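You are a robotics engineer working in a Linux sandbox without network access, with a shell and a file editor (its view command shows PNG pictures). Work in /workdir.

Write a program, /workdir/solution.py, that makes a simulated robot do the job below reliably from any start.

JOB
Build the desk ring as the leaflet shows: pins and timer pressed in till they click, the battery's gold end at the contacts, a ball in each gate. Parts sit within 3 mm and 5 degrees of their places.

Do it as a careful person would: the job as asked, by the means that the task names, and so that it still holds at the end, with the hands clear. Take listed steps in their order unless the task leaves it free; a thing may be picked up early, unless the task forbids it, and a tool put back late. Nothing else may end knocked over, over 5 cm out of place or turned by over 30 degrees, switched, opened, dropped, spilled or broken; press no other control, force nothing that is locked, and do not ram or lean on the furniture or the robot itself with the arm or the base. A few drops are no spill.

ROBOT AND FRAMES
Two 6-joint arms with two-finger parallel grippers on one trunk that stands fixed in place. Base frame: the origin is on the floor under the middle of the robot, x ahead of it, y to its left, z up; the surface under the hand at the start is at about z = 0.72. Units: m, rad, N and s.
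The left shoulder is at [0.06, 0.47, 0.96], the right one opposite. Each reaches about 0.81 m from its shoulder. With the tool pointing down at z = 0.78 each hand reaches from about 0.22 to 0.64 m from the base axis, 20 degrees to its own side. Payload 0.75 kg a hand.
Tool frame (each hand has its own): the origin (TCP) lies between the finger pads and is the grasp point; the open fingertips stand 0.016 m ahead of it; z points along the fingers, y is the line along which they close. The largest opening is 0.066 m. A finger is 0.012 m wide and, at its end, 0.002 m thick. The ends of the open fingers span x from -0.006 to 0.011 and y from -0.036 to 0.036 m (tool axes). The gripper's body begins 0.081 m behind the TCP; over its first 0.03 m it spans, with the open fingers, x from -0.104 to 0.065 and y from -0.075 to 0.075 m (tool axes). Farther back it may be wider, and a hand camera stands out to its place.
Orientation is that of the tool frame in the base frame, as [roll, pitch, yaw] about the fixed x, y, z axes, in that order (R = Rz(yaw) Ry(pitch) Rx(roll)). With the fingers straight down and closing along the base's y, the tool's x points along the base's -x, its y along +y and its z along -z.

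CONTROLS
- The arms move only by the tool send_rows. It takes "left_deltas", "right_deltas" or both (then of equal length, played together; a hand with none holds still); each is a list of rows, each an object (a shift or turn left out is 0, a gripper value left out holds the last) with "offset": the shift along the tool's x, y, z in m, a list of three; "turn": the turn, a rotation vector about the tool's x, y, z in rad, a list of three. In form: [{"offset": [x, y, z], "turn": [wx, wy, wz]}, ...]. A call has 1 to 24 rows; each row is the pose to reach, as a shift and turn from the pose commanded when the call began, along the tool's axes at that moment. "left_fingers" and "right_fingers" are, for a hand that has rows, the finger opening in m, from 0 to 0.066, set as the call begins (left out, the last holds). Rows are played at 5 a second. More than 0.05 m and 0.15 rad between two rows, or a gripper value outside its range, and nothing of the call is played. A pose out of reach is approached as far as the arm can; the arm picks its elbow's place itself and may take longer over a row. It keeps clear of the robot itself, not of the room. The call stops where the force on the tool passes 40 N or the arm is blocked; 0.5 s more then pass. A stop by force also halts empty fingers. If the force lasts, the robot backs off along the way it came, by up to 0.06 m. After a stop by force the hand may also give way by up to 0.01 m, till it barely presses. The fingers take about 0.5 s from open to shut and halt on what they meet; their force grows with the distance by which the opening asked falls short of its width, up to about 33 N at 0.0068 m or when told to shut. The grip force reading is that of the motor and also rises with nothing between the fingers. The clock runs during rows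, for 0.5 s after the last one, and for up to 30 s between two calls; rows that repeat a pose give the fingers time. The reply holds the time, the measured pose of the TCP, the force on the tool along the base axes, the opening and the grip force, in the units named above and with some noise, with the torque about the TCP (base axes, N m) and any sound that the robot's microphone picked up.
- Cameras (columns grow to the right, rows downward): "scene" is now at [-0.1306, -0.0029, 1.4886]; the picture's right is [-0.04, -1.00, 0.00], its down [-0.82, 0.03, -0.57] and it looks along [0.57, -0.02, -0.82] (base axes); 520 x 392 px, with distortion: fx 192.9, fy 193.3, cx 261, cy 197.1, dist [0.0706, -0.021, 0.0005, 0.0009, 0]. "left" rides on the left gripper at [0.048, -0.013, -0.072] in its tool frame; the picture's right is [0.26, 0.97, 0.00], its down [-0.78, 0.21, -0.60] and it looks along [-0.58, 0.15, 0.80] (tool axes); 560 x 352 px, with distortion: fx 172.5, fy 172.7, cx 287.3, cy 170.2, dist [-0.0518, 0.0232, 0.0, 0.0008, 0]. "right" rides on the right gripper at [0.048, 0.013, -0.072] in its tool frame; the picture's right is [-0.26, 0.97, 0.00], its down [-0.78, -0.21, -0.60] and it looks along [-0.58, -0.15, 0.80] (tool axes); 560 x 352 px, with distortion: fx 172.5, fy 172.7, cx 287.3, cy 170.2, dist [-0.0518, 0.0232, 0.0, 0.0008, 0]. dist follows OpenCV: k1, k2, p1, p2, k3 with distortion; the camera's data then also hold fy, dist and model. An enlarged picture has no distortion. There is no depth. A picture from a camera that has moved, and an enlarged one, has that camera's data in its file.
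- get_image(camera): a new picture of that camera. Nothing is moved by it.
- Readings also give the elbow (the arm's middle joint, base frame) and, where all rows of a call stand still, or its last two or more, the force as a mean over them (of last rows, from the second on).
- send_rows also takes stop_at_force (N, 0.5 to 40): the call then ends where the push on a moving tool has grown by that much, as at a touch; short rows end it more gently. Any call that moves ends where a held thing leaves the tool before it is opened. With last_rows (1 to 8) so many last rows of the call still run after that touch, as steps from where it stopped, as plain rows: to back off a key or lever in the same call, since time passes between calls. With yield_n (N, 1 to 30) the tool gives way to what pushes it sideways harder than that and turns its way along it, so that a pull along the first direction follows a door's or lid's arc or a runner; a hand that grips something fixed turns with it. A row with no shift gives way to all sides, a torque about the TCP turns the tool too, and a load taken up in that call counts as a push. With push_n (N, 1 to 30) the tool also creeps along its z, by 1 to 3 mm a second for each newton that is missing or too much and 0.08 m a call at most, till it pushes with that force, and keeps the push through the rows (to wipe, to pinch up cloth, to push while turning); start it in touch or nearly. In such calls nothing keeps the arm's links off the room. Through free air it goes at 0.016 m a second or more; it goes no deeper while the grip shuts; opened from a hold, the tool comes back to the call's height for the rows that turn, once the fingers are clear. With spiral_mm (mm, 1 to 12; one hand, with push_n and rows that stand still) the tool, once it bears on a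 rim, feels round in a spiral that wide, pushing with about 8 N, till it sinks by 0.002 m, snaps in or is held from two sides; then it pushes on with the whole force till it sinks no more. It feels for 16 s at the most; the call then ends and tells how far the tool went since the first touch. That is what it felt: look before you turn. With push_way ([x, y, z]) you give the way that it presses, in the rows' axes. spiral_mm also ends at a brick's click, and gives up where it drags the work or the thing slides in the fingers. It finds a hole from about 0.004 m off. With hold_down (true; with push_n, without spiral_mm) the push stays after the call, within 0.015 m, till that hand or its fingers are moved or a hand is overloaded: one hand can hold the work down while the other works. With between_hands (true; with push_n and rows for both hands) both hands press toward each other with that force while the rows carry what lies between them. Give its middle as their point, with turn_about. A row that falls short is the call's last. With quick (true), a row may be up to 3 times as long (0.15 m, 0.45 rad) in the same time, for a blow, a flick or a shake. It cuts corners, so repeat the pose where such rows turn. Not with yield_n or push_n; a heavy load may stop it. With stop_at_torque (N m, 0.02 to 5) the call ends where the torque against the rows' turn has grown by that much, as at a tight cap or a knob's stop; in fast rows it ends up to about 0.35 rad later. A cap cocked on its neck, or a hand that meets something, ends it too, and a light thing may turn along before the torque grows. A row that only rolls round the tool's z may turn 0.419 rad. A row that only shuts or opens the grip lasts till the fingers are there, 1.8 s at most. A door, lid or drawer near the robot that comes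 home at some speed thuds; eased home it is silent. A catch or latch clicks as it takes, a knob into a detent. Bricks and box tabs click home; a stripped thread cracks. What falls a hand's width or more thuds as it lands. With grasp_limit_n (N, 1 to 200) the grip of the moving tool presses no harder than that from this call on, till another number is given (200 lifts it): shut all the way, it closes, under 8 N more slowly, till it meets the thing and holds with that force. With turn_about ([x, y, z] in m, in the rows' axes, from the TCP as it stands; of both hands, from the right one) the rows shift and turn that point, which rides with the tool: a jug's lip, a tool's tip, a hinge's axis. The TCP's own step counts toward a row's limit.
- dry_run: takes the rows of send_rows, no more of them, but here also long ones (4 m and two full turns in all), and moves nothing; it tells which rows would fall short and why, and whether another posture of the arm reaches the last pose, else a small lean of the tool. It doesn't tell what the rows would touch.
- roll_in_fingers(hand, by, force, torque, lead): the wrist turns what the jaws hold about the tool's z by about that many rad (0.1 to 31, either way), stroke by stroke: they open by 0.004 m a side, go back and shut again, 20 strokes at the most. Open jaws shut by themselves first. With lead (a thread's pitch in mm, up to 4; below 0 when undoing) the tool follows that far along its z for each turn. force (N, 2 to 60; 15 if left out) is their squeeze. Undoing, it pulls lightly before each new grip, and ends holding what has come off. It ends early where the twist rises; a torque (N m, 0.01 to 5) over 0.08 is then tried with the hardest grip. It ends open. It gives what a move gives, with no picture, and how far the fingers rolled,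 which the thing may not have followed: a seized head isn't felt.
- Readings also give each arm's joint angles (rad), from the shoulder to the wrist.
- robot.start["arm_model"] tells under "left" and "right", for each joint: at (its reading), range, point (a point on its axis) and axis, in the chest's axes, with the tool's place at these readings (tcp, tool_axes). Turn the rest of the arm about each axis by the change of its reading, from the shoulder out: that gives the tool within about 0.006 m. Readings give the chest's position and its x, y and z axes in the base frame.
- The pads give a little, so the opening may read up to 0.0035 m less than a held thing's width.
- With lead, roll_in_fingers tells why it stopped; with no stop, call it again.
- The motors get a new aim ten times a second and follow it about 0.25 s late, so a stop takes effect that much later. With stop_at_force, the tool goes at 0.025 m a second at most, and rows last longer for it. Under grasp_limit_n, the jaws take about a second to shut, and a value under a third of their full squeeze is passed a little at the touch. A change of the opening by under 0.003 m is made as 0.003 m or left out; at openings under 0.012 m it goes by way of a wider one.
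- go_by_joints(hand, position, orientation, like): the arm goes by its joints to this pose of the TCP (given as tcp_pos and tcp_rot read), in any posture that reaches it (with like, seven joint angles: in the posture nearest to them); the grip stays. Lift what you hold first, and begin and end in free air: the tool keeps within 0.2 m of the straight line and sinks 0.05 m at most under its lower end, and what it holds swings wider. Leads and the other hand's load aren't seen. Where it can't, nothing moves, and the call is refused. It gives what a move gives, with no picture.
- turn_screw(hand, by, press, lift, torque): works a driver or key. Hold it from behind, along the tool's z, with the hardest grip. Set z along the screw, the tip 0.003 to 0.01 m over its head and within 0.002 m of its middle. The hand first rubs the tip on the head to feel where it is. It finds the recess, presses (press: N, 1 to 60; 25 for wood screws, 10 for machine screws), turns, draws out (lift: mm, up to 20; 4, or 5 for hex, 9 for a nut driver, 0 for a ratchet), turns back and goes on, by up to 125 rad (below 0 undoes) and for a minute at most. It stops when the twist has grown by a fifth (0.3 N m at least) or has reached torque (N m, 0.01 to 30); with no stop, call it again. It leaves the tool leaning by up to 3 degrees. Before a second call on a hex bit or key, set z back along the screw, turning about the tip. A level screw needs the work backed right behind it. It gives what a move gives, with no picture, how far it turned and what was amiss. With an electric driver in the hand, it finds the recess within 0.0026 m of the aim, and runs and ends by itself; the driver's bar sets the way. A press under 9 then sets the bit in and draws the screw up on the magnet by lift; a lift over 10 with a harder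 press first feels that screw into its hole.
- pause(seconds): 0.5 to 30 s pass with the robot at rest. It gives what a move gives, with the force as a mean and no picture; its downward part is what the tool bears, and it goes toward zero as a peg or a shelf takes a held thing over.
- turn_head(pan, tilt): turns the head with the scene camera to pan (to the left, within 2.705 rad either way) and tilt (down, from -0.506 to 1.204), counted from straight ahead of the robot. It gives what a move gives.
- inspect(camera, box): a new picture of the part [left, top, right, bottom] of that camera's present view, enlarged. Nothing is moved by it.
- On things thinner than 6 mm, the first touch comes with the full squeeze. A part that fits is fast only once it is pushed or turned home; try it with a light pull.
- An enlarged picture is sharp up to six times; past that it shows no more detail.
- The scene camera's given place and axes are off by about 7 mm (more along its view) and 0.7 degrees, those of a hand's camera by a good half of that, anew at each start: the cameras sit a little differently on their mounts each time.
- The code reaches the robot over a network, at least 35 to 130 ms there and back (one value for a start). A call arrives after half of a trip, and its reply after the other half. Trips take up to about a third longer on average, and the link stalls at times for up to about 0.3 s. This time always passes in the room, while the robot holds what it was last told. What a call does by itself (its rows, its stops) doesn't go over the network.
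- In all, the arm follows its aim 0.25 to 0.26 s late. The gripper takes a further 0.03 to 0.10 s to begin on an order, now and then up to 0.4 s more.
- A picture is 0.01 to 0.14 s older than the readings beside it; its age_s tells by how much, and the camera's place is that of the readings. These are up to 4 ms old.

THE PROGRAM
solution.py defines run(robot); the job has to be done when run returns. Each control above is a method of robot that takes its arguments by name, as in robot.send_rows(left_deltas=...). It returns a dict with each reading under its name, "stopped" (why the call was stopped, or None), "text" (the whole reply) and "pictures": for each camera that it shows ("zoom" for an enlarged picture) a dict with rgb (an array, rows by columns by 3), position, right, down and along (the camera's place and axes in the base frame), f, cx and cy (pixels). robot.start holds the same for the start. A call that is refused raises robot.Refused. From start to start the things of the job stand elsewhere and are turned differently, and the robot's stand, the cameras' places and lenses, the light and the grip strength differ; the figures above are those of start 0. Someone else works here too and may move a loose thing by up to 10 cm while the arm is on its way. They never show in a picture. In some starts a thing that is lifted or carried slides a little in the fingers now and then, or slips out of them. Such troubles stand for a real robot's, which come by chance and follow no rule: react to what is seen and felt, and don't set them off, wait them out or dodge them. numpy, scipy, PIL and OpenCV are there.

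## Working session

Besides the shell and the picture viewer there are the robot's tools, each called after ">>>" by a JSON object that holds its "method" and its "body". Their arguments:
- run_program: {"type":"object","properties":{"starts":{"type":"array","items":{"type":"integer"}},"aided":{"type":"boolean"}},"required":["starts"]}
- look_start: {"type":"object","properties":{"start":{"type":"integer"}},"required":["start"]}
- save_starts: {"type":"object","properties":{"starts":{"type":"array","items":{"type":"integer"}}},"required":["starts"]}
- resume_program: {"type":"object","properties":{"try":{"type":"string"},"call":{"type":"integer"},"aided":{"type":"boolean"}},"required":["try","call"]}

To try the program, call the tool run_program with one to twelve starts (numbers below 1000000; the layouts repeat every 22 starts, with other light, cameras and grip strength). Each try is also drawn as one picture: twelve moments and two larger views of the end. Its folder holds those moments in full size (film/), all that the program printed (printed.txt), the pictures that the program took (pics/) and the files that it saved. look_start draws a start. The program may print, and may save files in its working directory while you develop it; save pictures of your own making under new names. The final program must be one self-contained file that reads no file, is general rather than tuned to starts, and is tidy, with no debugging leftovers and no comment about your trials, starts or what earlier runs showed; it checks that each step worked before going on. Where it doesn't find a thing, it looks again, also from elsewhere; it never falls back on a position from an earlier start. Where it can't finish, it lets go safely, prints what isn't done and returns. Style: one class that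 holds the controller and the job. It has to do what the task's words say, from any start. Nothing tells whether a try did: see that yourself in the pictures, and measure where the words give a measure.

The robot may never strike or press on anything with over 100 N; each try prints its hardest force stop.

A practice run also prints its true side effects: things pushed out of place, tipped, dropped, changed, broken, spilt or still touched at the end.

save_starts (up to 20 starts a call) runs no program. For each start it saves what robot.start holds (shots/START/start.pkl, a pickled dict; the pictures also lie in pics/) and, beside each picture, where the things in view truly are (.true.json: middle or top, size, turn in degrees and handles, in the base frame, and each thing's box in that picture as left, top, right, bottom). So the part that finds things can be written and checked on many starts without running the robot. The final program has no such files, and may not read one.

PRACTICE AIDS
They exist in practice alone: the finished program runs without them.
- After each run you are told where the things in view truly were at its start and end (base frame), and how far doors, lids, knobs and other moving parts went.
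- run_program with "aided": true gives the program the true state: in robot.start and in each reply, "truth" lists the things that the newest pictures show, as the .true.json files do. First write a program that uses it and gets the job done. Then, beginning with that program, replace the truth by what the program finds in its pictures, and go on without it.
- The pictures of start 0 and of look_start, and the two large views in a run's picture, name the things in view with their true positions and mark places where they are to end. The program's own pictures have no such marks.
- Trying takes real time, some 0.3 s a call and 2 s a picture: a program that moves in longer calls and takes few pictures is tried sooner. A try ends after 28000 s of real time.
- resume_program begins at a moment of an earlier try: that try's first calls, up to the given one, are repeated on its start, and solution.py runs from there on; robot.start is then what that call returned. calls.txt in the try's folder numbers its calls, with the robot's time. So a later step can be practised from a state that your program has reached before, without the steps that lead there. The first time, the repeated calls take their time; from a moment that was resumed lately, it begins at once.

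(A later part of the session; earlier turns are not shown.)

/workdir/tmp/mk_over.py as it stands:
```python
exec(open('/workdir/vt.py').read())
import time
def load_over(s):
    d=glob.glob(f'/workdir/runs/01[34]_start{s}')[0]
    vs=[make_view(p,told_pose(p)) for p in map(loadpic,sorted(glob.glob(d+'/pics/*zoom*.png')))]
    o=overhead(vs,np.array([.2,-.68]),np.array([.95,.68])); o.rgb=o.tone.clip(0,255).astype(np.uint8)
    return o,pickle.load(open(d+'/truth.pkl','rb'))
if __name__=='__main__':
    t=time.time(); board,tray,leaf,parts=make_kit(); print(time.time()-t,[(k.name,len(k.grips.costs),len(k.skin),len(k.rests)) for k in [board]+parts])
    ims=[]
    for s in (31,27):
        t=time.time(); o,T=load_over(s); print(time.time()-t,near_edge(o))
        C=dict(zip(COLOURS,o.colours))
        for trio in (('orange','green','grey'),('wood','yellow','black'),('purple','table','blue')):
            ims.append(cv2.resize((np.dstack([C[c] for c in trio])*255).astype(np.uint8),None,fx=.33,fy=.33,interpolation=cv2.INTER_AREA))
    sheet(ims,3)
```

```bash
cd /workdir; cat src/f_kin.py src/g_plan.py src/h_control.py
```

```text
# ---------------------------------------------------------------- arms

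UPPER_ARM, FOREARM, HAND, BEND = np.hypot(0.3, 0.06), 0.3, 0.1997, np.arctan2(0.06, 0.3)
JOINT_RANGE = np.array([[-0.9, -1.0, 0.45, -2.2, 0.24, -2.97], [1.9, 1.208, 2.7, 2.2, 2.12, 2.97]])
STIFFNESS = np.array([200, 160, 220, 110, 110, 40])
PAD_OFFSET = shift(3.6 * MM, 0, 0.5 * MM) @ about('y', 0.0035)


def tool_at(arm, joints):
    """The tool pose that the robot reads at these joint angles."""
    q = np.moveaxis(joints, -1, 0)
    return (shift(arm.shoulder) @ about('z', arm.sign * q[0]) @ about('y', q[1] + BEND - np.pi / 2)
            @ shift(UPPER_ARM, 0, 0) @ about('y', q[2] - BEND) @ shift(FOREARM, 0, 0) @ about('x', arm.sign * q[3])
            @ about('y', q[4]) @ about('x', arm.sign * q[5]) @ about('y', np.pi / 2) @ shift(0, 0, HAND))


def joints_at(arm, tool):
    """The joint angles for a tool pose, with the elbow up; out of reach, the arm is stretched."""
    wrist = tool[..., :3, 3] - HAND * tool[..., :3, 2] - arm.shoulder
    span = np.linalg.norm(wrist, axis=-1)
    bearing = np.arctan2(wrist[..., 1], wrist[..., 0])
    rise = np.arccos(np.clip((UPPER_ARM ** 2 + span ** 2 - FOREARM ** 2) / (2 * UPPER_ARM * span), -1, 1))
    shoulder = np.pi / 2 - BEND - np.arcsin(wrist[..., 2] / span) - rise
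    elbow = BEND + np.arccos(np.clip((span ** 2 - UPPER_ARM ** 2 - FOREARM ** 2) / (2 * UPPER_ARM * FOREARM), -1, 1))
    rest = about('y', np.pi / 2 - shoulder - elbow) @ about('z', -bearing) @ tool @ about('y', -np.pi / 2)
    return np.stack([arm.sign * bearing, shoulder, elbow, arm.sign * np.arctan2(rest[..., 1, 0], -rest[..., 2, 0]),
                     np.arccos(np.clip(rest[..., 0, 0], -1, 1)),
                     arm.sign * np.arctan2(rest[..., 0, 1], rest[..., 0, 2])], -1)


def grip_at(arm, joints, error=None):
    """Where the fingers truly are: error holds the offsets of the six joints and of the shoulder's place."""
    error = arm.error if error is None else error
    return shift(error[6:]) @ tool_at(arm, joints + error[:6]) @ PAD_OFFSET


def joints_for(arm, grip):
    return joints_at(arm, shift(-arm.error[6:]) @ grip @ inverse(PAD_OFFSET)) - arm.error[:6]


def leeway(joints):
    """How far the joint nearest to the end of its usable range is from it."""
    return np.minimum(joints - JOINT_RANGE[0], JOINT_RANGE[1] - joints).min(-1)


def friction_lag(joints, way):
    """How far each joint stays off its aim after moving this way (-1 to 1): it sags, and friction holds it."""
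    upper, fore = np.sin(joints[1] + BEND), np.sin(joints[1] + joints[2])
    middle = np.array([0, 6 + 21 * upper, 2 + 5 * fore, 0, 0, 0])
    half = np.array([2.5, 5 + 16 * upper, 3 + 4 * fore, 2, 3.5, 2])
    return (middle - way * half) / 1000


def pushing(arm, joints, force):
    """How far beyond the joints their aims must lie for the tool to push with this force."""
    places = tool_at(arm, joints + 1e-5 * np.eye(7, 6))[:, :3, 3]
    return (places[:6] - places[6]) / 1e-5 @ force / STIFFNESS


def pointing(place, bearing, lean=0.0):
    """A grip pose with the fingers down, leaning toward the bearing that its camera looks along."""
    return shift(place) @ about('z', bearing) @ about('y', np.pi - lean)


# ---------------------------------------------------------------- room to move

MAP_CORNER, MAP_SIZE = np.array([0.0, -0.75]), np.array([1000, 1500])
FINGER_ROOM = ((7 * MM, 5, 0.0), (5 * MM, 3, 0.8), (3.3 * MM, 2, 2.5), (2.5 * MM, 1, 6.0))
STOP_COST = 2.0
HAND_BODY = skin_of(make_shape([box(-30, 28, -75, 75, -115, -81, ''), box(34, 62, -26, 26, -95, -67, ''),
                                box(-108, -28, -24, 24, -135, -78, ''), box(-42, 42, -42, 42, -235, -115, '')]), 0.02)
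FINGER = np.array([(x * (5 + back * (0.2 if x > 0 else 0.36)), start + slope * back, 16 - back)
                   for back in (0, 2, 4, 7, 10, 13, 17, 21, 26, 32, 39, 47, 56, 67)
                   for x in (-1, -0.33, 0.33, 1) for start, slope in ((0, 0.1), (1.9, 0.45))]) * MM


def table_map(edge, right, left):
    """Heights of the bare table and the robot's stand; where the table's extent isn't known, they lie lower."""
    x, y = MAP_CORNER[:, None, None] + np.indices(MAP_SIZE) * MM
    heights = np.where((x > edge) & (y > right) & (y < left), TABLE, TABLE - 5 * MM)
    heights[x < 0.19] = 0.835
    heights[(x < 0.16) & (np.abs(np.abs(y) - 0.47) < 0.1)] = 1.0
    return heights.astype(np.float32)


def cells(points):
    index = np.clip(((points[..., :2] - MAP_CORNER) / MM + 0.5).astype(np.int32), 0, MAP_SIZE - 1)
    return index[..., 0], index[..., 1]


def ground_of(heights, things):
    """Height maps of the table with these things on it, their outlines widened by 0 to 12 mm."""
    heights = heights.copy()
    for thing in things:
        points = apply(thing.pose, thing.kind.skin)
        np.maximum.at(heights, cells(points), points[:, 2].astype(np.float32))
    ground = {0: cv2.morphologyEx(heights, cv2.MORPH_CLOSE, np.ones((3, 3)))}
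    for margin in (1, 2, 3, 5):
        ground[margin] = cv2.dilate(ground[0], disc(margin))
    ground[12] = cv2.dilate(ground[5], np.ones((13, 13)))
    return ground


def headroom(heights, poses, points):
    """For each pose, how far the lowest of the points is above the map."""
    world = points @ np.swapaxes(poses[:, :3, :3], 1, 2) + poses[:, None, :3, 3]
    return (world[..., 2] - heights[cells(world)]).min(1, initial=np.inf)


def fingers_at(openings):
    one = FINGER + np.multiply.outer(openings, (0, 0.5, 0))[..., None, :]
    return np.concatenate([one, one * (1, -1, 1)], -2)


def rate_grips(arm, grips, widths, ground):
    """How awkward each grip pose is (infinite where it can't be taken), and how wide to open for it."""
    costs, openings = np.full(len(grips), np.inf), np.zeros(len(grips))
    live = np.flatnonzero((grips[:, 2, 2] < -0.5) & (np.abs(grips[:, 2, 1]) < 0.6))
    low, high = (joints_for(arm, shift(0, 0, rise) @ grips[live]) for rise in (0, 0.06))
    slack = np.minimum(leeway(low), leeway(high))
    keep = (slack > 0) & (np.abs(high - low).max(1) < 0.7)
    live, slack, low = live[keep], slack[keep], low[keep]
    base = (3 * np.arccos(-grips[live, 2, 2].clip(-1, 1)) ** 2 + 8 * grips[live, 2, 1] ** 2
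            + 0.6 * np.maximum(-grips[live, 2, 0], 0) + 12 * np.maximum(0.25 - slack, 0) ** 2 * 4 + 0.15 * low[:, 3] ** 2)
    for start in range(0, len(live), 3000):
        chunk, cost = live[start:start + 3000], base[start:start + 3000]
        room = headroom(ground[12], grips[chunk], HAND_BODY)
        chunk, cost = chunk[room > 0.006], (cost + 100 * np.maximum(0.02 - room, 0))[room > 0.006]
        for gap, margin, extra in FINGER_ROOM:
            opening = np.minimum(widths[chunk] + 2 * gap, 0.0655)
            room = headroom(ground[margin], grips[chunk], fingers_at(opening))
            fits = room > 1.2 * MM
            costs[chunk[fits]] = (cost + extra + 500 * np.maximum(3.5 * MM - room, 0))[fits]
            openings[chunk[fits]] = opening[fits]
            chunk, cost = chunk[~fits], cost[~fits]
    return costs, openings


def grip_table(arms, kind, poses, ground):
    """For each pose of a part, each arm and each grip: the least cost, with the opening and the turn that give it."""
    grips = np.array(poses)[:, None, None] @ kind.turns[:, None] @ kind.grips.poses
    widths = np.broadcast_to(kind.grips.widths, grips.shape[:3]).ravel()
    rated = np.array([rate_grips(arm, grips.reshape(-1, 4, 4), widths, ground) for arm in arms])
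    costs, openings = np.moveaxis(rated.reshape(len(arms), 2, *grips.shape[:3]), (1, 2, 3), (0, 2, 1))
    turns = costs.argmin(0)
    return Record(costs=costs.min(0) + kind.grips.costs / 2, turns=turns,
                  openings=np.take_along_axis(openings, turns[None], 0)[0])


def resting_places(arms, kind, rests, ground):
    """Poses in which a part can be set down: level, clear of other things, and handy for both arms or for one."""
    places = lattice(0.21, 0.54, 0, step=0.015) + (0.44, 0, 0)
    support = cv2.erode(ground[0], disc(6))
    places[:, 2] = support[cells(places)]
    places = places[np.abs(places[:, 2:] - (TABLE, BOARD_TOP, TRAY_TOP)).min(1) < MM]
    reach = np.array([np.linalg.norm(places[:, :2] - arm.shoulder[:2], axis=1) for arm in arms])
    wishes = [(reach.max(0), 3), (reach[0] + 2 * np.maximum(reach[1] - 0.62, 0), 2),
              (reach[1] + 2 * np.maximum(reach[0] - 0.62, 0), 2), *[(np.abs(r - 0.42), 1) for r in reach]]
    poses = []
    for rest, yaw in itertools.product(rests, np.arange(1 if kind.name == 'ball' else 24) * np.pi / 12):
        lying = about('z', yaw) @ rest
        outline = apply(lying, thinned(kind.footing, 150))
        spots = cells(places[:, None] + outline)
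        clear = ((ground[12][spots].max(1) < places[:, 2] + MM) & (support[spots].min(1) > places[:, 2] - MM))
        for rank, count in wishes:
            for _ in range(count if len(rests) == 1 else 1):
                if clear.any():
                    place = places[np.where(clear, rank, np.inf).argmin()]
                    poses.append(shift(place) @ lying)
                    clear &= np.linalg.norm(places - place, axis=1) > 0.028
    return poses


def routes(arms, part, goals, stops, ground):
    """For each goal, the cost of getting a part there and the first leg: who takes it how, and where to.

    stops gives the poses in which the part may be set down on the way and be taken anew."""
    source, goal = (grip_table(arms, part.kind, poses, ground) for poses in ([part.pose], goals))
    onward, heading_to = goal.costs.copy(), np.full(goal.costs.shape, -1)
    hardest = (source.costs + onward).min((1, 2)) - onward.min((1, 2)).clip(0, 99) - source.costs.min().clip(0, 99)
    between = stops() if hardest.max() > STOP_COST and np.isfinite(source.costs.min()) else []
    if between:
        stop = grip_table(arms, part.kind, between, ground).costs
        for _ in range(2):
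            via = stop + (stop + onward[:, None]).min((2, 3), keepdims=True) + STOP_COST
            better = via.min(1) < onward
            onward[better], heading_to[better] = via.min(1)[better], via.argmin(1)[better]
    legs = []
    for pose, costs, heads in zip(goals, source.costs + onward, heading_to):
        a, g = np.unravel_index(costs.argmin(), costs.shape)
        legs.append(Record(cost=costs[a, g], part=part, arm=arms[a], opening=source.openings[0, a, g],
                           hold=part.kind.turns[source.turns[0, a, g]] @ part.kind.grips.poses[g],
                           width=part.kind.grips.widths[g], final=heads[a, g] < 0,
                           to=pose if heads[a, g] < 0 else between[heads[a, g]]))
    return legs


class DeskRing:
    """The controller of both arms and the job."""

    # ------------------------------------------------------------ the robot

    def connect(self, robot):
        self.robot, self.reply, self.heard = robot, robot.start, ''
        self.arms = [Record(name=name, sign=sign, shoulder=np.array([0.06, -0.47 * sign, 0.96]), error=np.zeros(9),
                            aim=None, camera=None, holding=None) for name, sign in (('right', 1), ('left', -1))]

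    def call(self, control, **arguments):
        reply = getattr(self.robot, control)(**arguments)
        self.reply = {**self.reply, **reply}
        self.heard += reply['text']
        return reply

    def read_tool(self, arm):
        turned = Rotation.from_euler('xyz', self.reply[arm.name + '_tcp_rot']).as_matrix()
        return frame(turned, self.reply[arm.name + '_tcp_pos'])

    def joints(self, arm):
        return joints_at(arm, self.read_tool(arm))

    def grip(self, arm):
        return grip_at(arm, self.joints(arm))

    def opening(self, arm):
        return self.reply[arm.name + '_gripper_width']

    def force(self, arm):
        return np.array(self.reply[arm.name + '_contact_force'])

    def swing(self, arm, joints):
        """Go by the joints, in free air; after that the arm's aim is known again."""
        tool = tool_at(arm, joints)
        self.call('go_by_joints', hand=arm.name, position=tool[:3, 3].tolist(),
                  orientation=Rotation.from_matrix(tool[:3, :3]).as_euler('xyz').tolist(),
                  like=np.insert(joints, 2, 0).tolist())
        arm.aim = joints

    def send(self, arm, aims, fingers=None):
        """Play joint aims as rows, with more rows between those far apart. False if the robot stopped."""
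        queue = []
        for before, aim in zip([arm.aim] + aims, aims):
            step = difference(tool_at(arm, aim), tool_at(arm, before))
            count = int(max(np.linalg.norm(step[:3]) / 0.04, np.abs(aim - before).max() / 0.13,
                            np.linalg.norm(step[3:]) / 0.13)) + 1
            queue += list(np.linspace(before, aim, count + 1)[1:])
        while queue:
            batch, queue = queue[:22], queue[22:]
            rows = inverse(tool_at(arm, arm.aim)) @ tool_at(arm, np.array(batch))
            order = {arm.name + '_deltas': [{'offset': row[:3, 3].tolist(), 'turn': turn_of(row).tolist()} for row in rows]}
            if fingers is not None:
                order[arm.name + '_fingers'], fingers = float(np.clip(fingers, 0, 0.066)), None
            if self.call('send_rows', **order)['stopped']:
                arm.aim = self.joints(arm)
                return False
            arm.aim = batch[-1]
        return True

    def follow(self, arm, path, push=None, fingers=None, rest=1):
        """Take the joints along a path, aiming past their friction; push is a force to end with."""
        path = np.array([self.joints(arm), *path])
        ways = np.clip(np.gradient(path, axis=0) * len(path) / 0.002, -1, 1)
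        aims = [joints - friction_lag(joints, way) for joints, way in zip(path, ways)]
        if push is not None:
            aims += [aims[-1] + share * pushing(arm, path[-1], push) for share in (0.5, 1)]
        return self.send(arm, aims + aims[-1:] * rest, fingers)

    def line(self, arm, goal, step=0.02, **options):
        """Move the grip straight to a pose, by steps of this length."""
        start = self.grip(arm)
        way = difference(goal, start)
        count = int(max(np.linalg.norm(way[:3]) / step, np.linalg.norm(way[3:]) / 0.1)) + 1
        path = [joints_for(arm, displaced(start, way * k / count)) for k in range(1, count + 1)]
        return self.follow(arm, path, **options)

    def set_fingers(self, arm, opening):
        joints = self.joints(arm)
        return self.send(arm, [joints - friction_lag(joints, 0)] * 4, opening)

    # ------------------------------------------------------------ cameras

    def look(self, arm, around=None, radius=0.0):
        """A picture from a hand, enlarged round a point if one is given."""
        if around is None:
            picture = self.call('get_image', camera=arm.name)['pictures'][arm.name]
        else:
            wide = make_view(self.robot.start['pictures'][arm.name], self.grip(arm) @ arm.camera)
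            at = pixels_of(wide, around + radius * np.r_[np.eye(3), -np.eye(3)])
            half = min(max((np.ptp(at, axis=0) / wide.size).max() / 2, 1 / 9), 0.5) * wide.size
            middle = np.clip((at.min(0) + at.max(0)) / 2, half, wide.size - half)
            part = [int(v) for v in np.r_[middle - half, middle + half]]
            picture = self.call('inspect', camera=arm.name, box=part)['pictures']['zoom']
        grip = self.grip(arm)
        fingers = make_shape(finger_pair(self.opening(arm) / MM, 1), 100)
        return make_view(picture, grip @ arm.camera, [(fingers, grip)])

    def calibrate_camera(self, arm):
        """Find where the camera sits on the hand from the outline of the open fingers."""
        picture = self.call('get_image', camera=arm.name)['pictures'][arm.name]
        told = inverse(self.read_tool(arm) @ PAD_OFFSET) @ told_pose(picture)
        tips = make_shape(finger_pair(self.opening(arm) / MM, root=-34), 0.7)
        keep = tips.points[:, 2] > -0.03
        tips = Record(**{**vars(tips), 'points': tips.points[keep], 'tangents': tips.tangents[keep],
                         'sharp': tips.sharp[keep] & False, 'normals': [n[keep] for n in tips.normals]})
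        arm.camera = told
        views = [make_view(picture, told), self.look(arm, apply(self.grip(arm), (0, 0, 0.005)), 0.045)]
        views[1].pose, views[1].hiding = told, []
        start = search(views[:1], tips, [np.eye(4)], lattice(0.013, 0.011, 0.014, step=MM))
        found = fit(views, tips, start, [0.005] * 3 + [0.4 * DEG] * 3, (6, 4, 3, 3, 2, 2, 1.5, 1, 1, 1))
        arm.camera = inverse(found.pose) @ told
        return found.quality
```

```bash
cd /workdir; cat vt.py; echo -------; cat tmp/exp_common.py; echo -------; cat solution.py; echo ------; cat tmp/t_find.py; echo -----; cat tmp/t_plan.py
```

```text
"dev tools: load sources, pictures; overlay; fit model parameters"
import glob, json, os, sys, pickle
from PIL import Image
_src=''.join(open(_f).read() for _f in sorted(glob.glob('/workdir/src/[a-y]_*.py')))
open('/workdir/tmp/all.py','w').write(_src); exec(compile(_src,'/workdir/tmp/all.py','exec'))
np.set_printoptions(precision=4,suppress=True,linewidth=170)
def loadpic(f):
    p=json.load(open(f[:-4]+'.json')); p['rgb']=np.array(Image.open(f).convert('RGB')); return p
def overlay(view,items,scale=2,crop=None,gain=1.0):
    im=np.clip(255*(view.rgb/255.)**(1/gain),0,255).astype(np.uint8)
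    im=cv2.resize(im,None,fx=scale,fy=scale,interpolation=cv2.INTER_CUBIC)
    pts=[]
    for k,(shape,pose) in enumerate(items):
        ch,con=outline(view,shape,pose,1500)
        if len(ch)==0: continue
        px=(pixels_of(view,apply(pose,shape.points[ch]))+.5)*scale-.5; pts.append(px)
        for p in px: cv2.circle(im,(int(p[0]*16),int(p[1]*16)),12,[(0,255,255),(255,0,255),(255,255,0),(0,0,255)][k%4],-1,cv2.LINE_AA,4)
    if crop and pts:
        c=(pts[0].min(0)+pts[0].max(0))/2; H,W=im.shape[:2]
        x=int(np.clip(c[0]-crop[0]/2,0,max(0,W-crop[0]))); y=int(np.clip(c[1]-crop[1]/2,0,max(0,H-crop[1])))
        im=im[y:y+crop[1],x:x+crop[0]]
    return im
def sheet(ims,cols,out='/workdir/tmp/m.png',labels=None):
    h=max(i.shape[0] for i in ims); w=max(i.shape[1] for i in ims)
    M=np.zeros((h*((len(ims)+cols-1)//cols),w*cols,3),np.uint8)
    for k,i in enumerate(ims):
        i=np.ascontiguousarray(i)
        if labels: cv2.putText(i,str(labels[k]),(3,14),0,0.45,(255,0,0),1,cv2.LINE_AA)
        M[k//cols*h:k//cols*h+i.shape[0],k%cols*w:k%cols*w+i.shape[1]]=i
    Image.fromarray(M).save(out)
def fitparams(build,P,free,views,poses,widths=(4,3,2,1.5,1,1),spacing=1.0,sig=3.0,psd=None):
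    P=dict(P); P0=dict(P); poses=list(poses); pri=list(poses); n=len(free)
    for width in widths:
        S=make_shape(build(P),spacing)
        dC=[]
        for k in free:
            Q=dict(P); Q[k]+=0.01; dC.append((np.vstack([s[0] for s in build(Q)])*MM-S.corners)/0.01)
        N=n+6*len(views); H=np.eye(N)*1e-3; g=np.zeros(N); rs=[]
        H[:n,:n]=np.eye(n)/sig**2; g[:n]=[(P0[k]-P[k])/sig**2 for k in free]
        for j,(v,X) in enumerate(zip(views,poses)):
            if psd is not None:
                i=slice(n+6*j,n+6*j+6); W=np.diag(1/np.array(psd)**2); H[i,i]+=W; g[i]+=W@difference(pri[j],X)
            ch=outline(v,S,X,1500)[0]; pts=apply(X,S.points[ch])
            at,ac=project_edges(v,S,X,ch); off,w=match_edges(v,at,ac,width)
            sl=np.stack([np.einsum('ij,ij->i',pixels_of(v,pts+1e-5*a)-at,ac) for a in np.eye(3)],1)/1e-5
            J=np.zeros((len(ch),N)); J[:,n+6*j:n+6*j+6]=np.c_[sl,np.cross(pts-X[:3,3],sl)]
            e=S.edges[ch]; a=e[:,0].astype(int); b=e[:,1].astype(int); t=e[:,2:3]
            for k in range(n): J[:,k]=np.einsum('ij,ij->i',(dC[k][a]*(1-t)+dC[k][b]*t)@X[:3,:3].T,sl)
            tr=w/(1+(off/(.7*width))**2)**2/(0.5*width)**2
            H+=J.T@(J*tr[:,None]); g+=J.T@(tr*off); rs.append(round(float((np.minimum(w*2,1)*np.exp(-.5*(off/.9)**2)).mean()),2))
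        d=np.linalg.solve(H,g)
        for k in range(n): P[free[k]]+=d[k]
        poses=[displaced(X,d[n+6*j:n+6*j+6]) for j,X in enumerate(poses)]
    sd=np.sqrt(np.diag(np.linalg.inv(H)))
    print(rs,' '.join(f"{k}={P[k]:.2f}({sd[i]:.2f})" for i,k in enumerate(free)))
    return P,poses
def toolpose(r,h): return frame(Rotation.from_euler('xyz',r[h+'_tcp_rot']).as_matrix(),r[h+'_tcp_pos'])
def plot(series,title='',size=(400,260),line=False):
    im=np.full((size[1],size[0],3),255,np.uint8)
    X=np.concatenate([np.asarray(s[0],float) for s in series]); Y=np.concatenate([np.asarray(s[1],float) for s in series])
    lo=np.array([X.min(),Y.min()]); sp=np.maximum(np.array([X.max(),Y.max()])-lo,1e-9)
    px=lambda x,y:(int(40+(x-lo[0])/sp[0]*(size[0]-50)),int(size[1]-20-(y-lo[1])/sp[1]*(size[1]-35)))
    for k in(0,1):
        st=10**np.floor(np.log10(sp[k]/3)); st*=[1,2,5][int(sp[k]/st>8)+int(sp[k]/st>16)]
        for t in np.arange(np.ceil(lo[k]/st),(lo[k]+sp[k])/st)*st:
            a,b=(px(t,lo[1]),px(t,lo[1]+sp[1])) if k==0 else (px(lo[0],t),px(lo[0]+sp[0],t))
            cv2.line(im,a,b,(220,220,220)); cv2.putText(im,f'{t:g}',(a[0]-8,a[1]+14) if k==0 else (0,a[1]+3),0,.33,(0,0,0),1,cv2.LINE_AA)
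    for (x,y),c in zip(series,itertools.cycle([(0,0,255),(255,0,0),(0,150,0),(200,0,200),(0,170,170),(200,130,0)])):
        P=[px(a,b) for a,b in zip(x,y)]
        for p in P: cv2.circle(im,p,2,c,-1)
        if line: cv2.polylines(im,[np.array(P)],False,c,1)
    cv2.putText(im,title,(45,11),0,.4,(0,0,0),1,cv2.LINE_AA)
    return im
def loadviews(f):
    V=pickle.load(open(f,'rb'))['views']
    for d in V:
        v=Record(**d['view'],hiding=[(make_shape(finger_pair(d['w'][h]/MM,1),100),d['grip'][h]) for h in d['grip']])
        v.tone=cv2.GaussianBlur(v.rgb.astype(np.float32),(0,0),.6); v.maps=None; d['v']=v
    return V
def gam(im,g=1.5): return np.clip(255*(im/255.)**(1/g),0,255).astype(np.uint8)
-------
import glob,pickle,time
exec(compile(''.join(open(f).read() for f in sorted(glob.glob('/workdir/src/[a-y]_*.py'))),'all','exec'))
np.set_printoptions(precision=4,suppress=True,linewidth=170)
def tpose(t,z=None):
    p=list(t['centre'])
    if z is not None: p[2]=z
    return shift(p)@about('z',t['yaw']*DEG)
class Exp(DeskRing):
    def begin(self,robot,arms=(0,1)):
        self.connect(robot); self.lags=[]; self.views=[]
        self.truth=robot.start['truth']; self.B=tpose(self.T('ring board')[0]); self.S=make_shape(board_solids(),2.5)
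        for a in self.arms: self.park(a)
        for a in [self.arms[k] for k in arms]:
            print('cam',round(self.calibrate_camera(a),2)); obs=[]; c=self.B[:3,3]
            for dx,dy,z,roll,lean in((-.10,.12,.16,0,.15),(-.02,.16,.13,.9,.3),(-.12,.03,.13,-.9,.2),(-.08,.1,.14,2.4,-.25)):
                G=pointing(c+[dx,-a.sign*dy,z],a.sign*(0.8+roll),lean)
                while leeway(joints_for(a,G))<0: G=shift(-.01,-.01*a.sign,0)@G
                self.go(a,G); v=self.look(a)
                X=search([v],self.S,[self.B@about('z',y*DEG) for y in(-6,-3,0,3,6)],lattice(.035,.035,0,step=.004))
                f=fit([v],self.S,X,[.02]*3+[.08]*3,(8,6,4,4,3,2,1.5,1,1))
                obs.append((self.joints(a),inverse(self.grip(a))@f.pose,f))
                def res(e):
                    r=[np.linalg.cholesky(f.knowledge).T@difference(grip_at(a,q,e)@L@shift(self.S.middle),self.B@shift(self.S.middle))/3 for q,L,f in obs if f.quality>.55]
                    return np.r_[np.ravel(r),e/[.015,.004,.004,.04,.03,.06,.005,.005,.003]]
                o=least_squares(res,a.error,x_scale=.01,loss='soft_l1'); a.error=o.x
            print(a.name,[round(o[2].quality,2) for o in obs],np.round(a.error*1e3,1),[np.round(np.linalg.norm(difference(grip_at(a,q)@L,self.B)[:3])*1e3,1) for q,L,f in obs])
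            self.park(a)
    def T(self,name): return [t for t in self.truth if t['name']==name]
    def park(self,a): self.swing(a,joints_for(a,pointing([.33,-.56*a.sign,1.0],0)))
    def go(self,a,G,**k):
        q0,q1=self.joints(a),joints_for(a,G)
        if leeway(q1)<-.05: print('LEEWAY',q1)
        n=int(np.abs(q1-q0).max()/.1)+2
        return self.follow(a,np.linspace(q0,q1,n+1)[1:],**k)
    def follow(self,a,path,**k):
        q0=self.joints(a); r=super().follow(a,path,**k); self.lags.append((a.name,q0,path[-1],a.aim,self.joints(a),k.get('push') is not None,a.holding)); return r
    def err(self,a,G,tag=''):
        e=difference(self.grip(a),G); print(tag,np.round(e[:3]*1e3,1),np.round(e[3:]/DEG,1),self.force(a),self.opening(a))
    def keep(self,v,tag,a,**k): self.views.append(dict(tag=tag,view={x:y for x,y in vars(v).items() if x not in('tone','hiding')},grip={b.name:self.grip(b) for b in self.arms},w={b.name:self.opening(b) for b in self.arms},h=a.name,truth=self.reply.get('truth'),**k))
    def save(self): pickle.dump(dict(lags=self.lags,views=self.views),open('log.pkl','wb'))
-------
exec(open('/workdir/tmp/exp_common.py').read())
def run(robot):
    j=Exp(); j.connect(robot); truth=list(robot.start['truth'])
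    for a in j.arms: j.swing(a,joints_for(a,pointing([.3,-.6*a.sign,1.03],0)))
    j.call('turn_head',pan=0.0,tilt=0.8)
    r=j.call('get_image',camera='scene'); p=r['pictures']['scene']; truth+=r['truth']
    wide=make_view(p,told_pose(p))
    at=pixels_of(wide,lattice(.37,.68,0,step=.02)+(.58,0,TABLE))
    size=wide.size*max(wide.focal[0]/1120,1/6)
    stride=.93*size
    corner=at.min(0)
    for c in np.unique((at-corner)//stride,axis=0):
        lo=np.clip(corner+c*stride-.035*size,0,wide.size-size)
        truth+=j.call('inspect',camera='scene',box=[int(round(v)) for v in np.r_[lo,lo+size]])['truth']
    for a in j.arms:
        j.swing(a,joints_for(a,pointing([.42,-.3*a.sign,.97],a.sign*.9,0.1))); truth+=j.call('get_image',camera=a.name)['truth']
    uniq={(t['name'],tuple(np.round(t['centre'],2))):t for t in truth}
    pickle.dump(list(uniq.values()),open('truth.pkl','wb'))
------
__name__='x'
exec(open('/workdir/tmp/mk_over.py').read())
board,tray,leaf,parts=make_kit()
NAME={'coil block':'coil block','gate block':'gate block','grey curve':'grey ring curve','green curve':'green ring curve','pin':'ring pin','timer':'lap timer','battery':'battery pack','ball':'runner ball'}
for s in map(int,sys.argv[1:]):
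    o,T=load_over(s); t0=time.time(); free=o.shown.copy(); things=[]; out=f'{s}:'
    X=find_fixture(o,board,free,rise=.015,lean=.012)
    tb=[t for t in T if t['name']=='ring board'][0]; B=shift(tb['centre'])@about('z',tb['yaw']*DEG)
    g=fit([o],board.shape,X,[.01,.01,.012,.012,.012,.1],(2,1.5,1,1)); out+=f' b{merit(o,board,g):.2f}'
    o.pose=B@inverse(g.pose)@o.pose; things.append(Record(kind=board,pose=B))
    edge=near_edge(o,B); out+=f' e{B[0,3]-edge:.3f}'
    free&=on_plane(o,np.indices(o.size).T,TABLE)[:,0].reshape(free.shape)>edge
    things.append(Record(kind=tray,pose=find_fixture(o,tray,free)))
    X=find_leaflet(o,leaf,B); out+=f' l{fit([o],leaf.shape,X,[1e-4]*6,(1,)).quality:.2f}'
    heights=ground_of(np.full(MAP_SIZE,TABLE,np.float32),things)[0]
    things.append(Record(kind=leaf,pose=X)); free&=~cover(o,apply(X,leaf.shape.triangles),6)
    for th in things[:2]:
        free&=~cover(o,apply(th.pose,th.kind.shape.triangles[th.kind.shape.colours!=th.kind.colour]))
    for kind in [parts[k] for k in (3,0,1,6,5,2,4,7)]:
        out+=f' |{kind.name[:3]}'
        for f in find_parts(o,kind,len(kind.seats),things,free,heights):
            c=apply(f.pose,kind.shape.middle); d=min([np.linalg.norm(c[:2]-t['centre'][:2]) for t in T if t['name']==NAME[kind.name]]+[9])
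            out+=f' {f.merit*100:.0f}'+('' if d<.007 else f'({d*1e3:.0f})' if d<.03 else '(-)')
            things.append(Record(kind=kind,pose=f.pose)); free&=~cover(o,apply(f.pose,kind.shape.triangles))
    print(out,f'{time.time()-t0:.0f}s',flush=True)
    o.hiding=[(things[1].kind.shape,things[1].pose)]
    Image.fromarray(overlay(o,[(t.kind.shape,t.pose) for t in things],1)).save(f'tmp/det{s}.png')
    pickle.dump(dict(things=[(t.kind.name,t.pose) for t in things],edge=edge,cam=o.pose),open(f'tmp/det{s}.pkl','wb'))
-----
exec(open('/workdir/vt.py').read())
import time
board,tray,leaf,parts=make_kit(); K={k.name:k for k in [board,tray,leaf]+parts}
arms=[Record(name=n,sign=s,shoulder=np.array([.06,-.47*s,.96]),error=np.zeros(9)) for n,s in(('R',1),('L',-1))]
def why(tag,kind,X,g):
    G=(X@kind.turns[:,None]@kind.grips.poses).reshape(-1,4,4); W=np.tile(kind.grips.widths,len(kind.turns)); o=f'   {tag} {np.round(X[:2,3],2)} {heading(X)/DEG:.0f}'
    for a in arms:
        ok=(G[:,2,2]<-.5)&(np.abs(G[:,2,1])<.6)&(np.minimum(*[leeway(joints_for(a,shift(0,0,r)@G)) for r in(0,.06)])>0)
        o+=f' | {a.name} reach {ok.sum()}'
        if ok.any():
            b=headroom(g[12],G[ok],HAND_BODY); f=headroom(g[1],G[ok],fingers_at(W[ok]+.005))
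            o+=f' mintilt {np.arccos(-G[ok,2,2].clip(-1,1)).min()/DEG:.0f} body {b.max()*1e3:.0f} fing {f.max()*1e3:.1f} cost {rate_grips(a,G,W,g)[0].min():.1f}'
    print(o)
for s in map(int,sys.argv[1:]):
    t0=time.time(); D=pickle.load(open(f'tmp/det{s}.pkl','rb')); things=[Record(kind=K[n],pose=X,seat=None) for n,X in D['things']]
    B,Tr=things[:2]; ys=[t.pose[1,3] for t in things]; base=table_map(D['edge'],min(ys)-.03,max(ys)+.03)
    B.pose=shift(np.clip(.41,D['edge']+.08,min(D['edge']+.122,B.pose[0,3])),B.pose[1,3],.732)@about('z',np.round(heading(B.pose)/(np.pi/2))*np.pi/2)
    for t in things[3:]:
        if np.abs(t.pose[:2,3]-B.pose[:2,3]).max()<.135 and t.kind.name in('battery','pin','ball'): t.pose=resting_places(arms,t.kind,[t.kind.rests[t.kind.name=='pin']],ground_of(base,[u for u in things if u is not t]+[Record(kind=tray,pose=B.pose@shift(0,d,.03)) for d in(-.07,0,.07)]))[0]
    out=f'{s} B({B.pose[0,3]:.2f},{B.pose[1,3]:.2f})'
    for kind in parts:
        out+=f' |{kind.name[:3]}'
        for n in range(10):
            todo=[k for k in range(len(kind.seats)) if not any(t.kind is kind and t.seat==k for t in things)]
            if not todo: break
            goals=[shift(0,0,kind.release)@B.pose@kind.seats[k] for k in todo]; L=[]
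            for p in [t for t in things if t.kind is kind and t.seat is None]:
                g=ground_of(base,[t for t in things if t is not p])
                def stops():
                    if kind.name!='pin': return resting_places(arms,kind,kind.rests[:1],g)
                    holes=[Tr.pose@shift(x*MM,y*MM,2.7*MM) for x,y in TRAY_PINS]
                    return [h for h in holes if g[0][cells(h[:3,3])]<.745]+goals+resting_places(arms,kind,kind.rests[1:2],g)
                L.append(routes(arms,p,goals,stops,g))
            C=np.array([[l.cost for l in r] for r in L]); j=np.where(np.isfinite(C.min(0)),C.min(0),-1).argmax(); leg=L[C[:,j].argmin()][j]
            if not np.isfinite(leg.cost):
                out+=' FAIL'; print(s,kind.name)
                for p in [t for t in things if t.kind is kind and t.seat is None]: why('src',kind,p.pose,ground_of(base,[t for t in things if t is not p]))
                for x in goals: why('goal',kind,x,g)
                for p,k in zip([t for t in things if t.kind is kind and t.seat is None],todo): p.seat=k; p.pose=B.pose@kind.seats[k]
                break
            G=leg.part.pose@leg.hold
            out+=f' {leg.arm.name}{np.arccos(-G[2,2].clip(-1,1))/DEG:.0f}'+(f':{leg.cost:.1f}' if leg.final else '>')
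            leg.part.pose=leg.to
            if leg.final: leg.part.seat=todo[j]; leg.part.pose=B.pose@kind.seats[todo[j]]
    print(out,f'{time.time()-t0:.0f}s',flush=True)
```

View /workdir/tmp/det24.png

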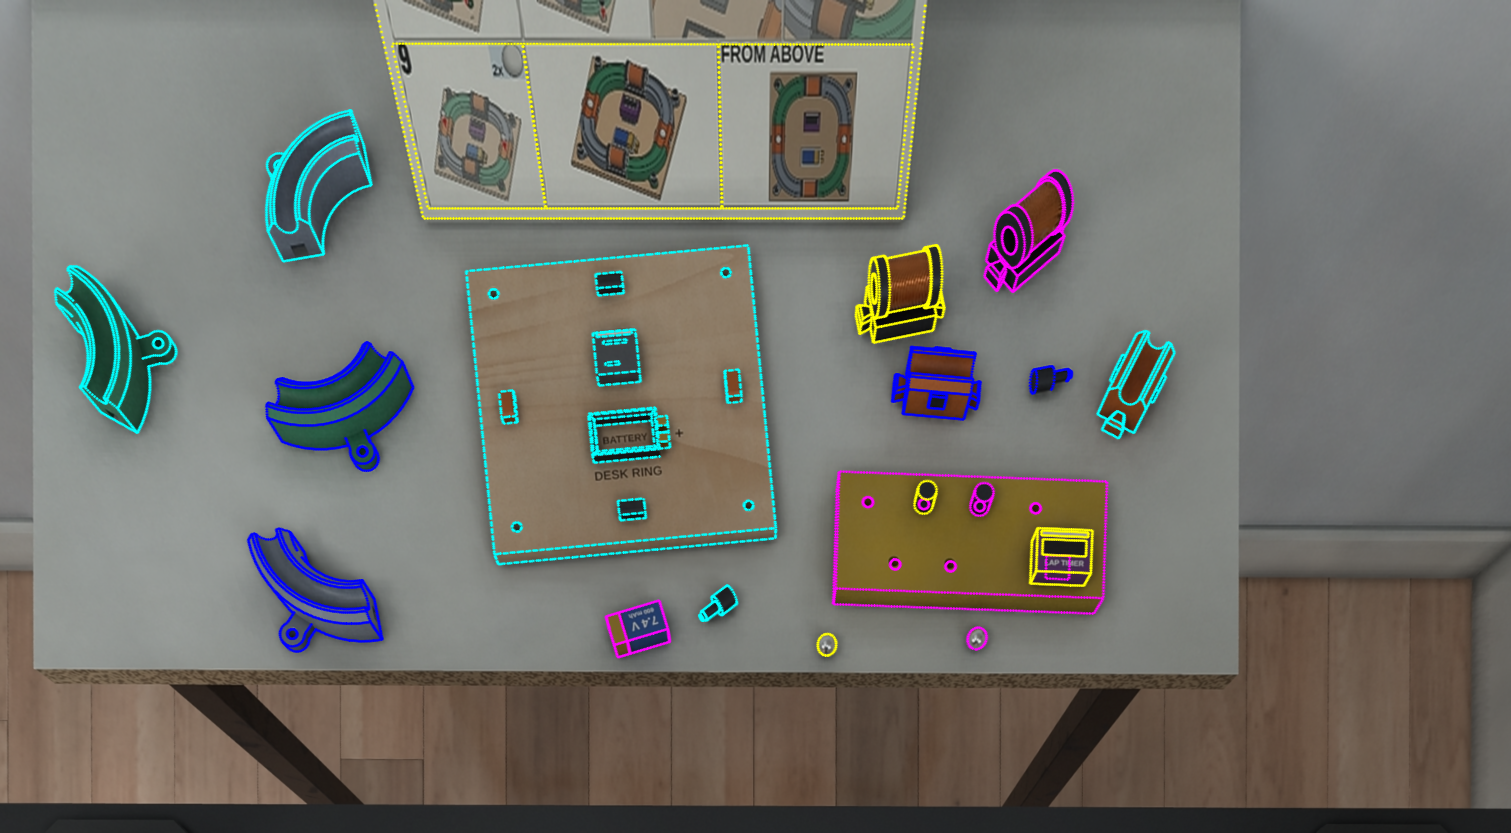

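```bash
cd /workdir; ls runs; cat tmp/mk_over.py; nproc; free -g; cat runs/011_start0/calls.txt | head -30 | cut -c1-200
```

```text
002_start1
003_start0
004_start0
005_start0
006_start0
007_start0
008_start0
009_start14
009_start16
009_start7
010_start16
011_start0
012_start5
013_start22
013_start23
013_start24
013_start25
013_start26
013_start27
013_start28
013_start29
013_start30
013_start31
013_start32
014_start33
014_start34
014_start35
014_start36
014_start37
014_start38
014_start39
014_start40
014_start41
exec(open('/workdir/vt.py').read())
import time
def load_over(s):
    d=glob.glob(f'/workdir/runs/01[34]_start{s}')[0]
    vs=[make_view(p,told_pose(p)) for p in map(loadpic,sorted(glob.glob(d+'/pics/*zoom*.png')))]
    o=overhead(vs,np.array([.2,-.68]),np.array([.95,.68])); o.rgb=o.tone.clip(0,255).astype(np.uint8)
    return o,pickle.load(open(d+'/truth.pkl','rb'))
if __name__=='__main__':
    t=time.time(); board,tray,leaf,parts=make_kit(); print(time.time()-t,[(k.name,len(k.grips.costs),len(k.skin),len(k.rests)) for k in [board]+parts])
    ims=[]
    for s in (31,27):
        t=time.time(); o,T=load_over(s); print(time.time()-t,near_edge(o))
        C=dict(zip(COLOURS,o.colours))
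        for trio in (('orange','green','grey'),('wood','yellow','black'),('purple','table','blue')):
            ims.append(cv2.resize((np.dstack([C[c] for c in trio])*255).astype(np.uint8),None,fx=.33,fy=.33,interpolation=cv2.INTER_AREA))
    sheet(ims,3)
2
               total        used        free      shared  buff/cache   available
Mem:               3           0           3           0           0           3
Swap:              0           0           0
1 1.4 s go_by_joints
2 3.7 s go_by_joints
3 3.7 s get_image
4 3.8 s inspect
5 8.9 s send_rows
6 8.9 s get_image
7 13.1 s send_rows
8 13.1 s get_image
9 18.3 s send_rows
10 20.2 s send_rows
11 20.3 s get_image
12 25.5 s send_rows
13 29.2 s send_rows
14 29.3 s get_image
15 31.7 s go_by_joints
16 31.8 s get_image
17 31.9 s inspect
18 37.5 s send_rows
19 38.5 s send_rows
20 38.6 s get_image
21 42.5 s send_rows
22 42.6 s get_image
23 47.7 s send_rows
24 49.3 s send_rows
25 49.4 s get_image
26 54.5 s send_rows
27 58.1 s send_rows
28 58.1 s get_image
29 60.5 s go_by_joints
30 65.5 s send_rows
```

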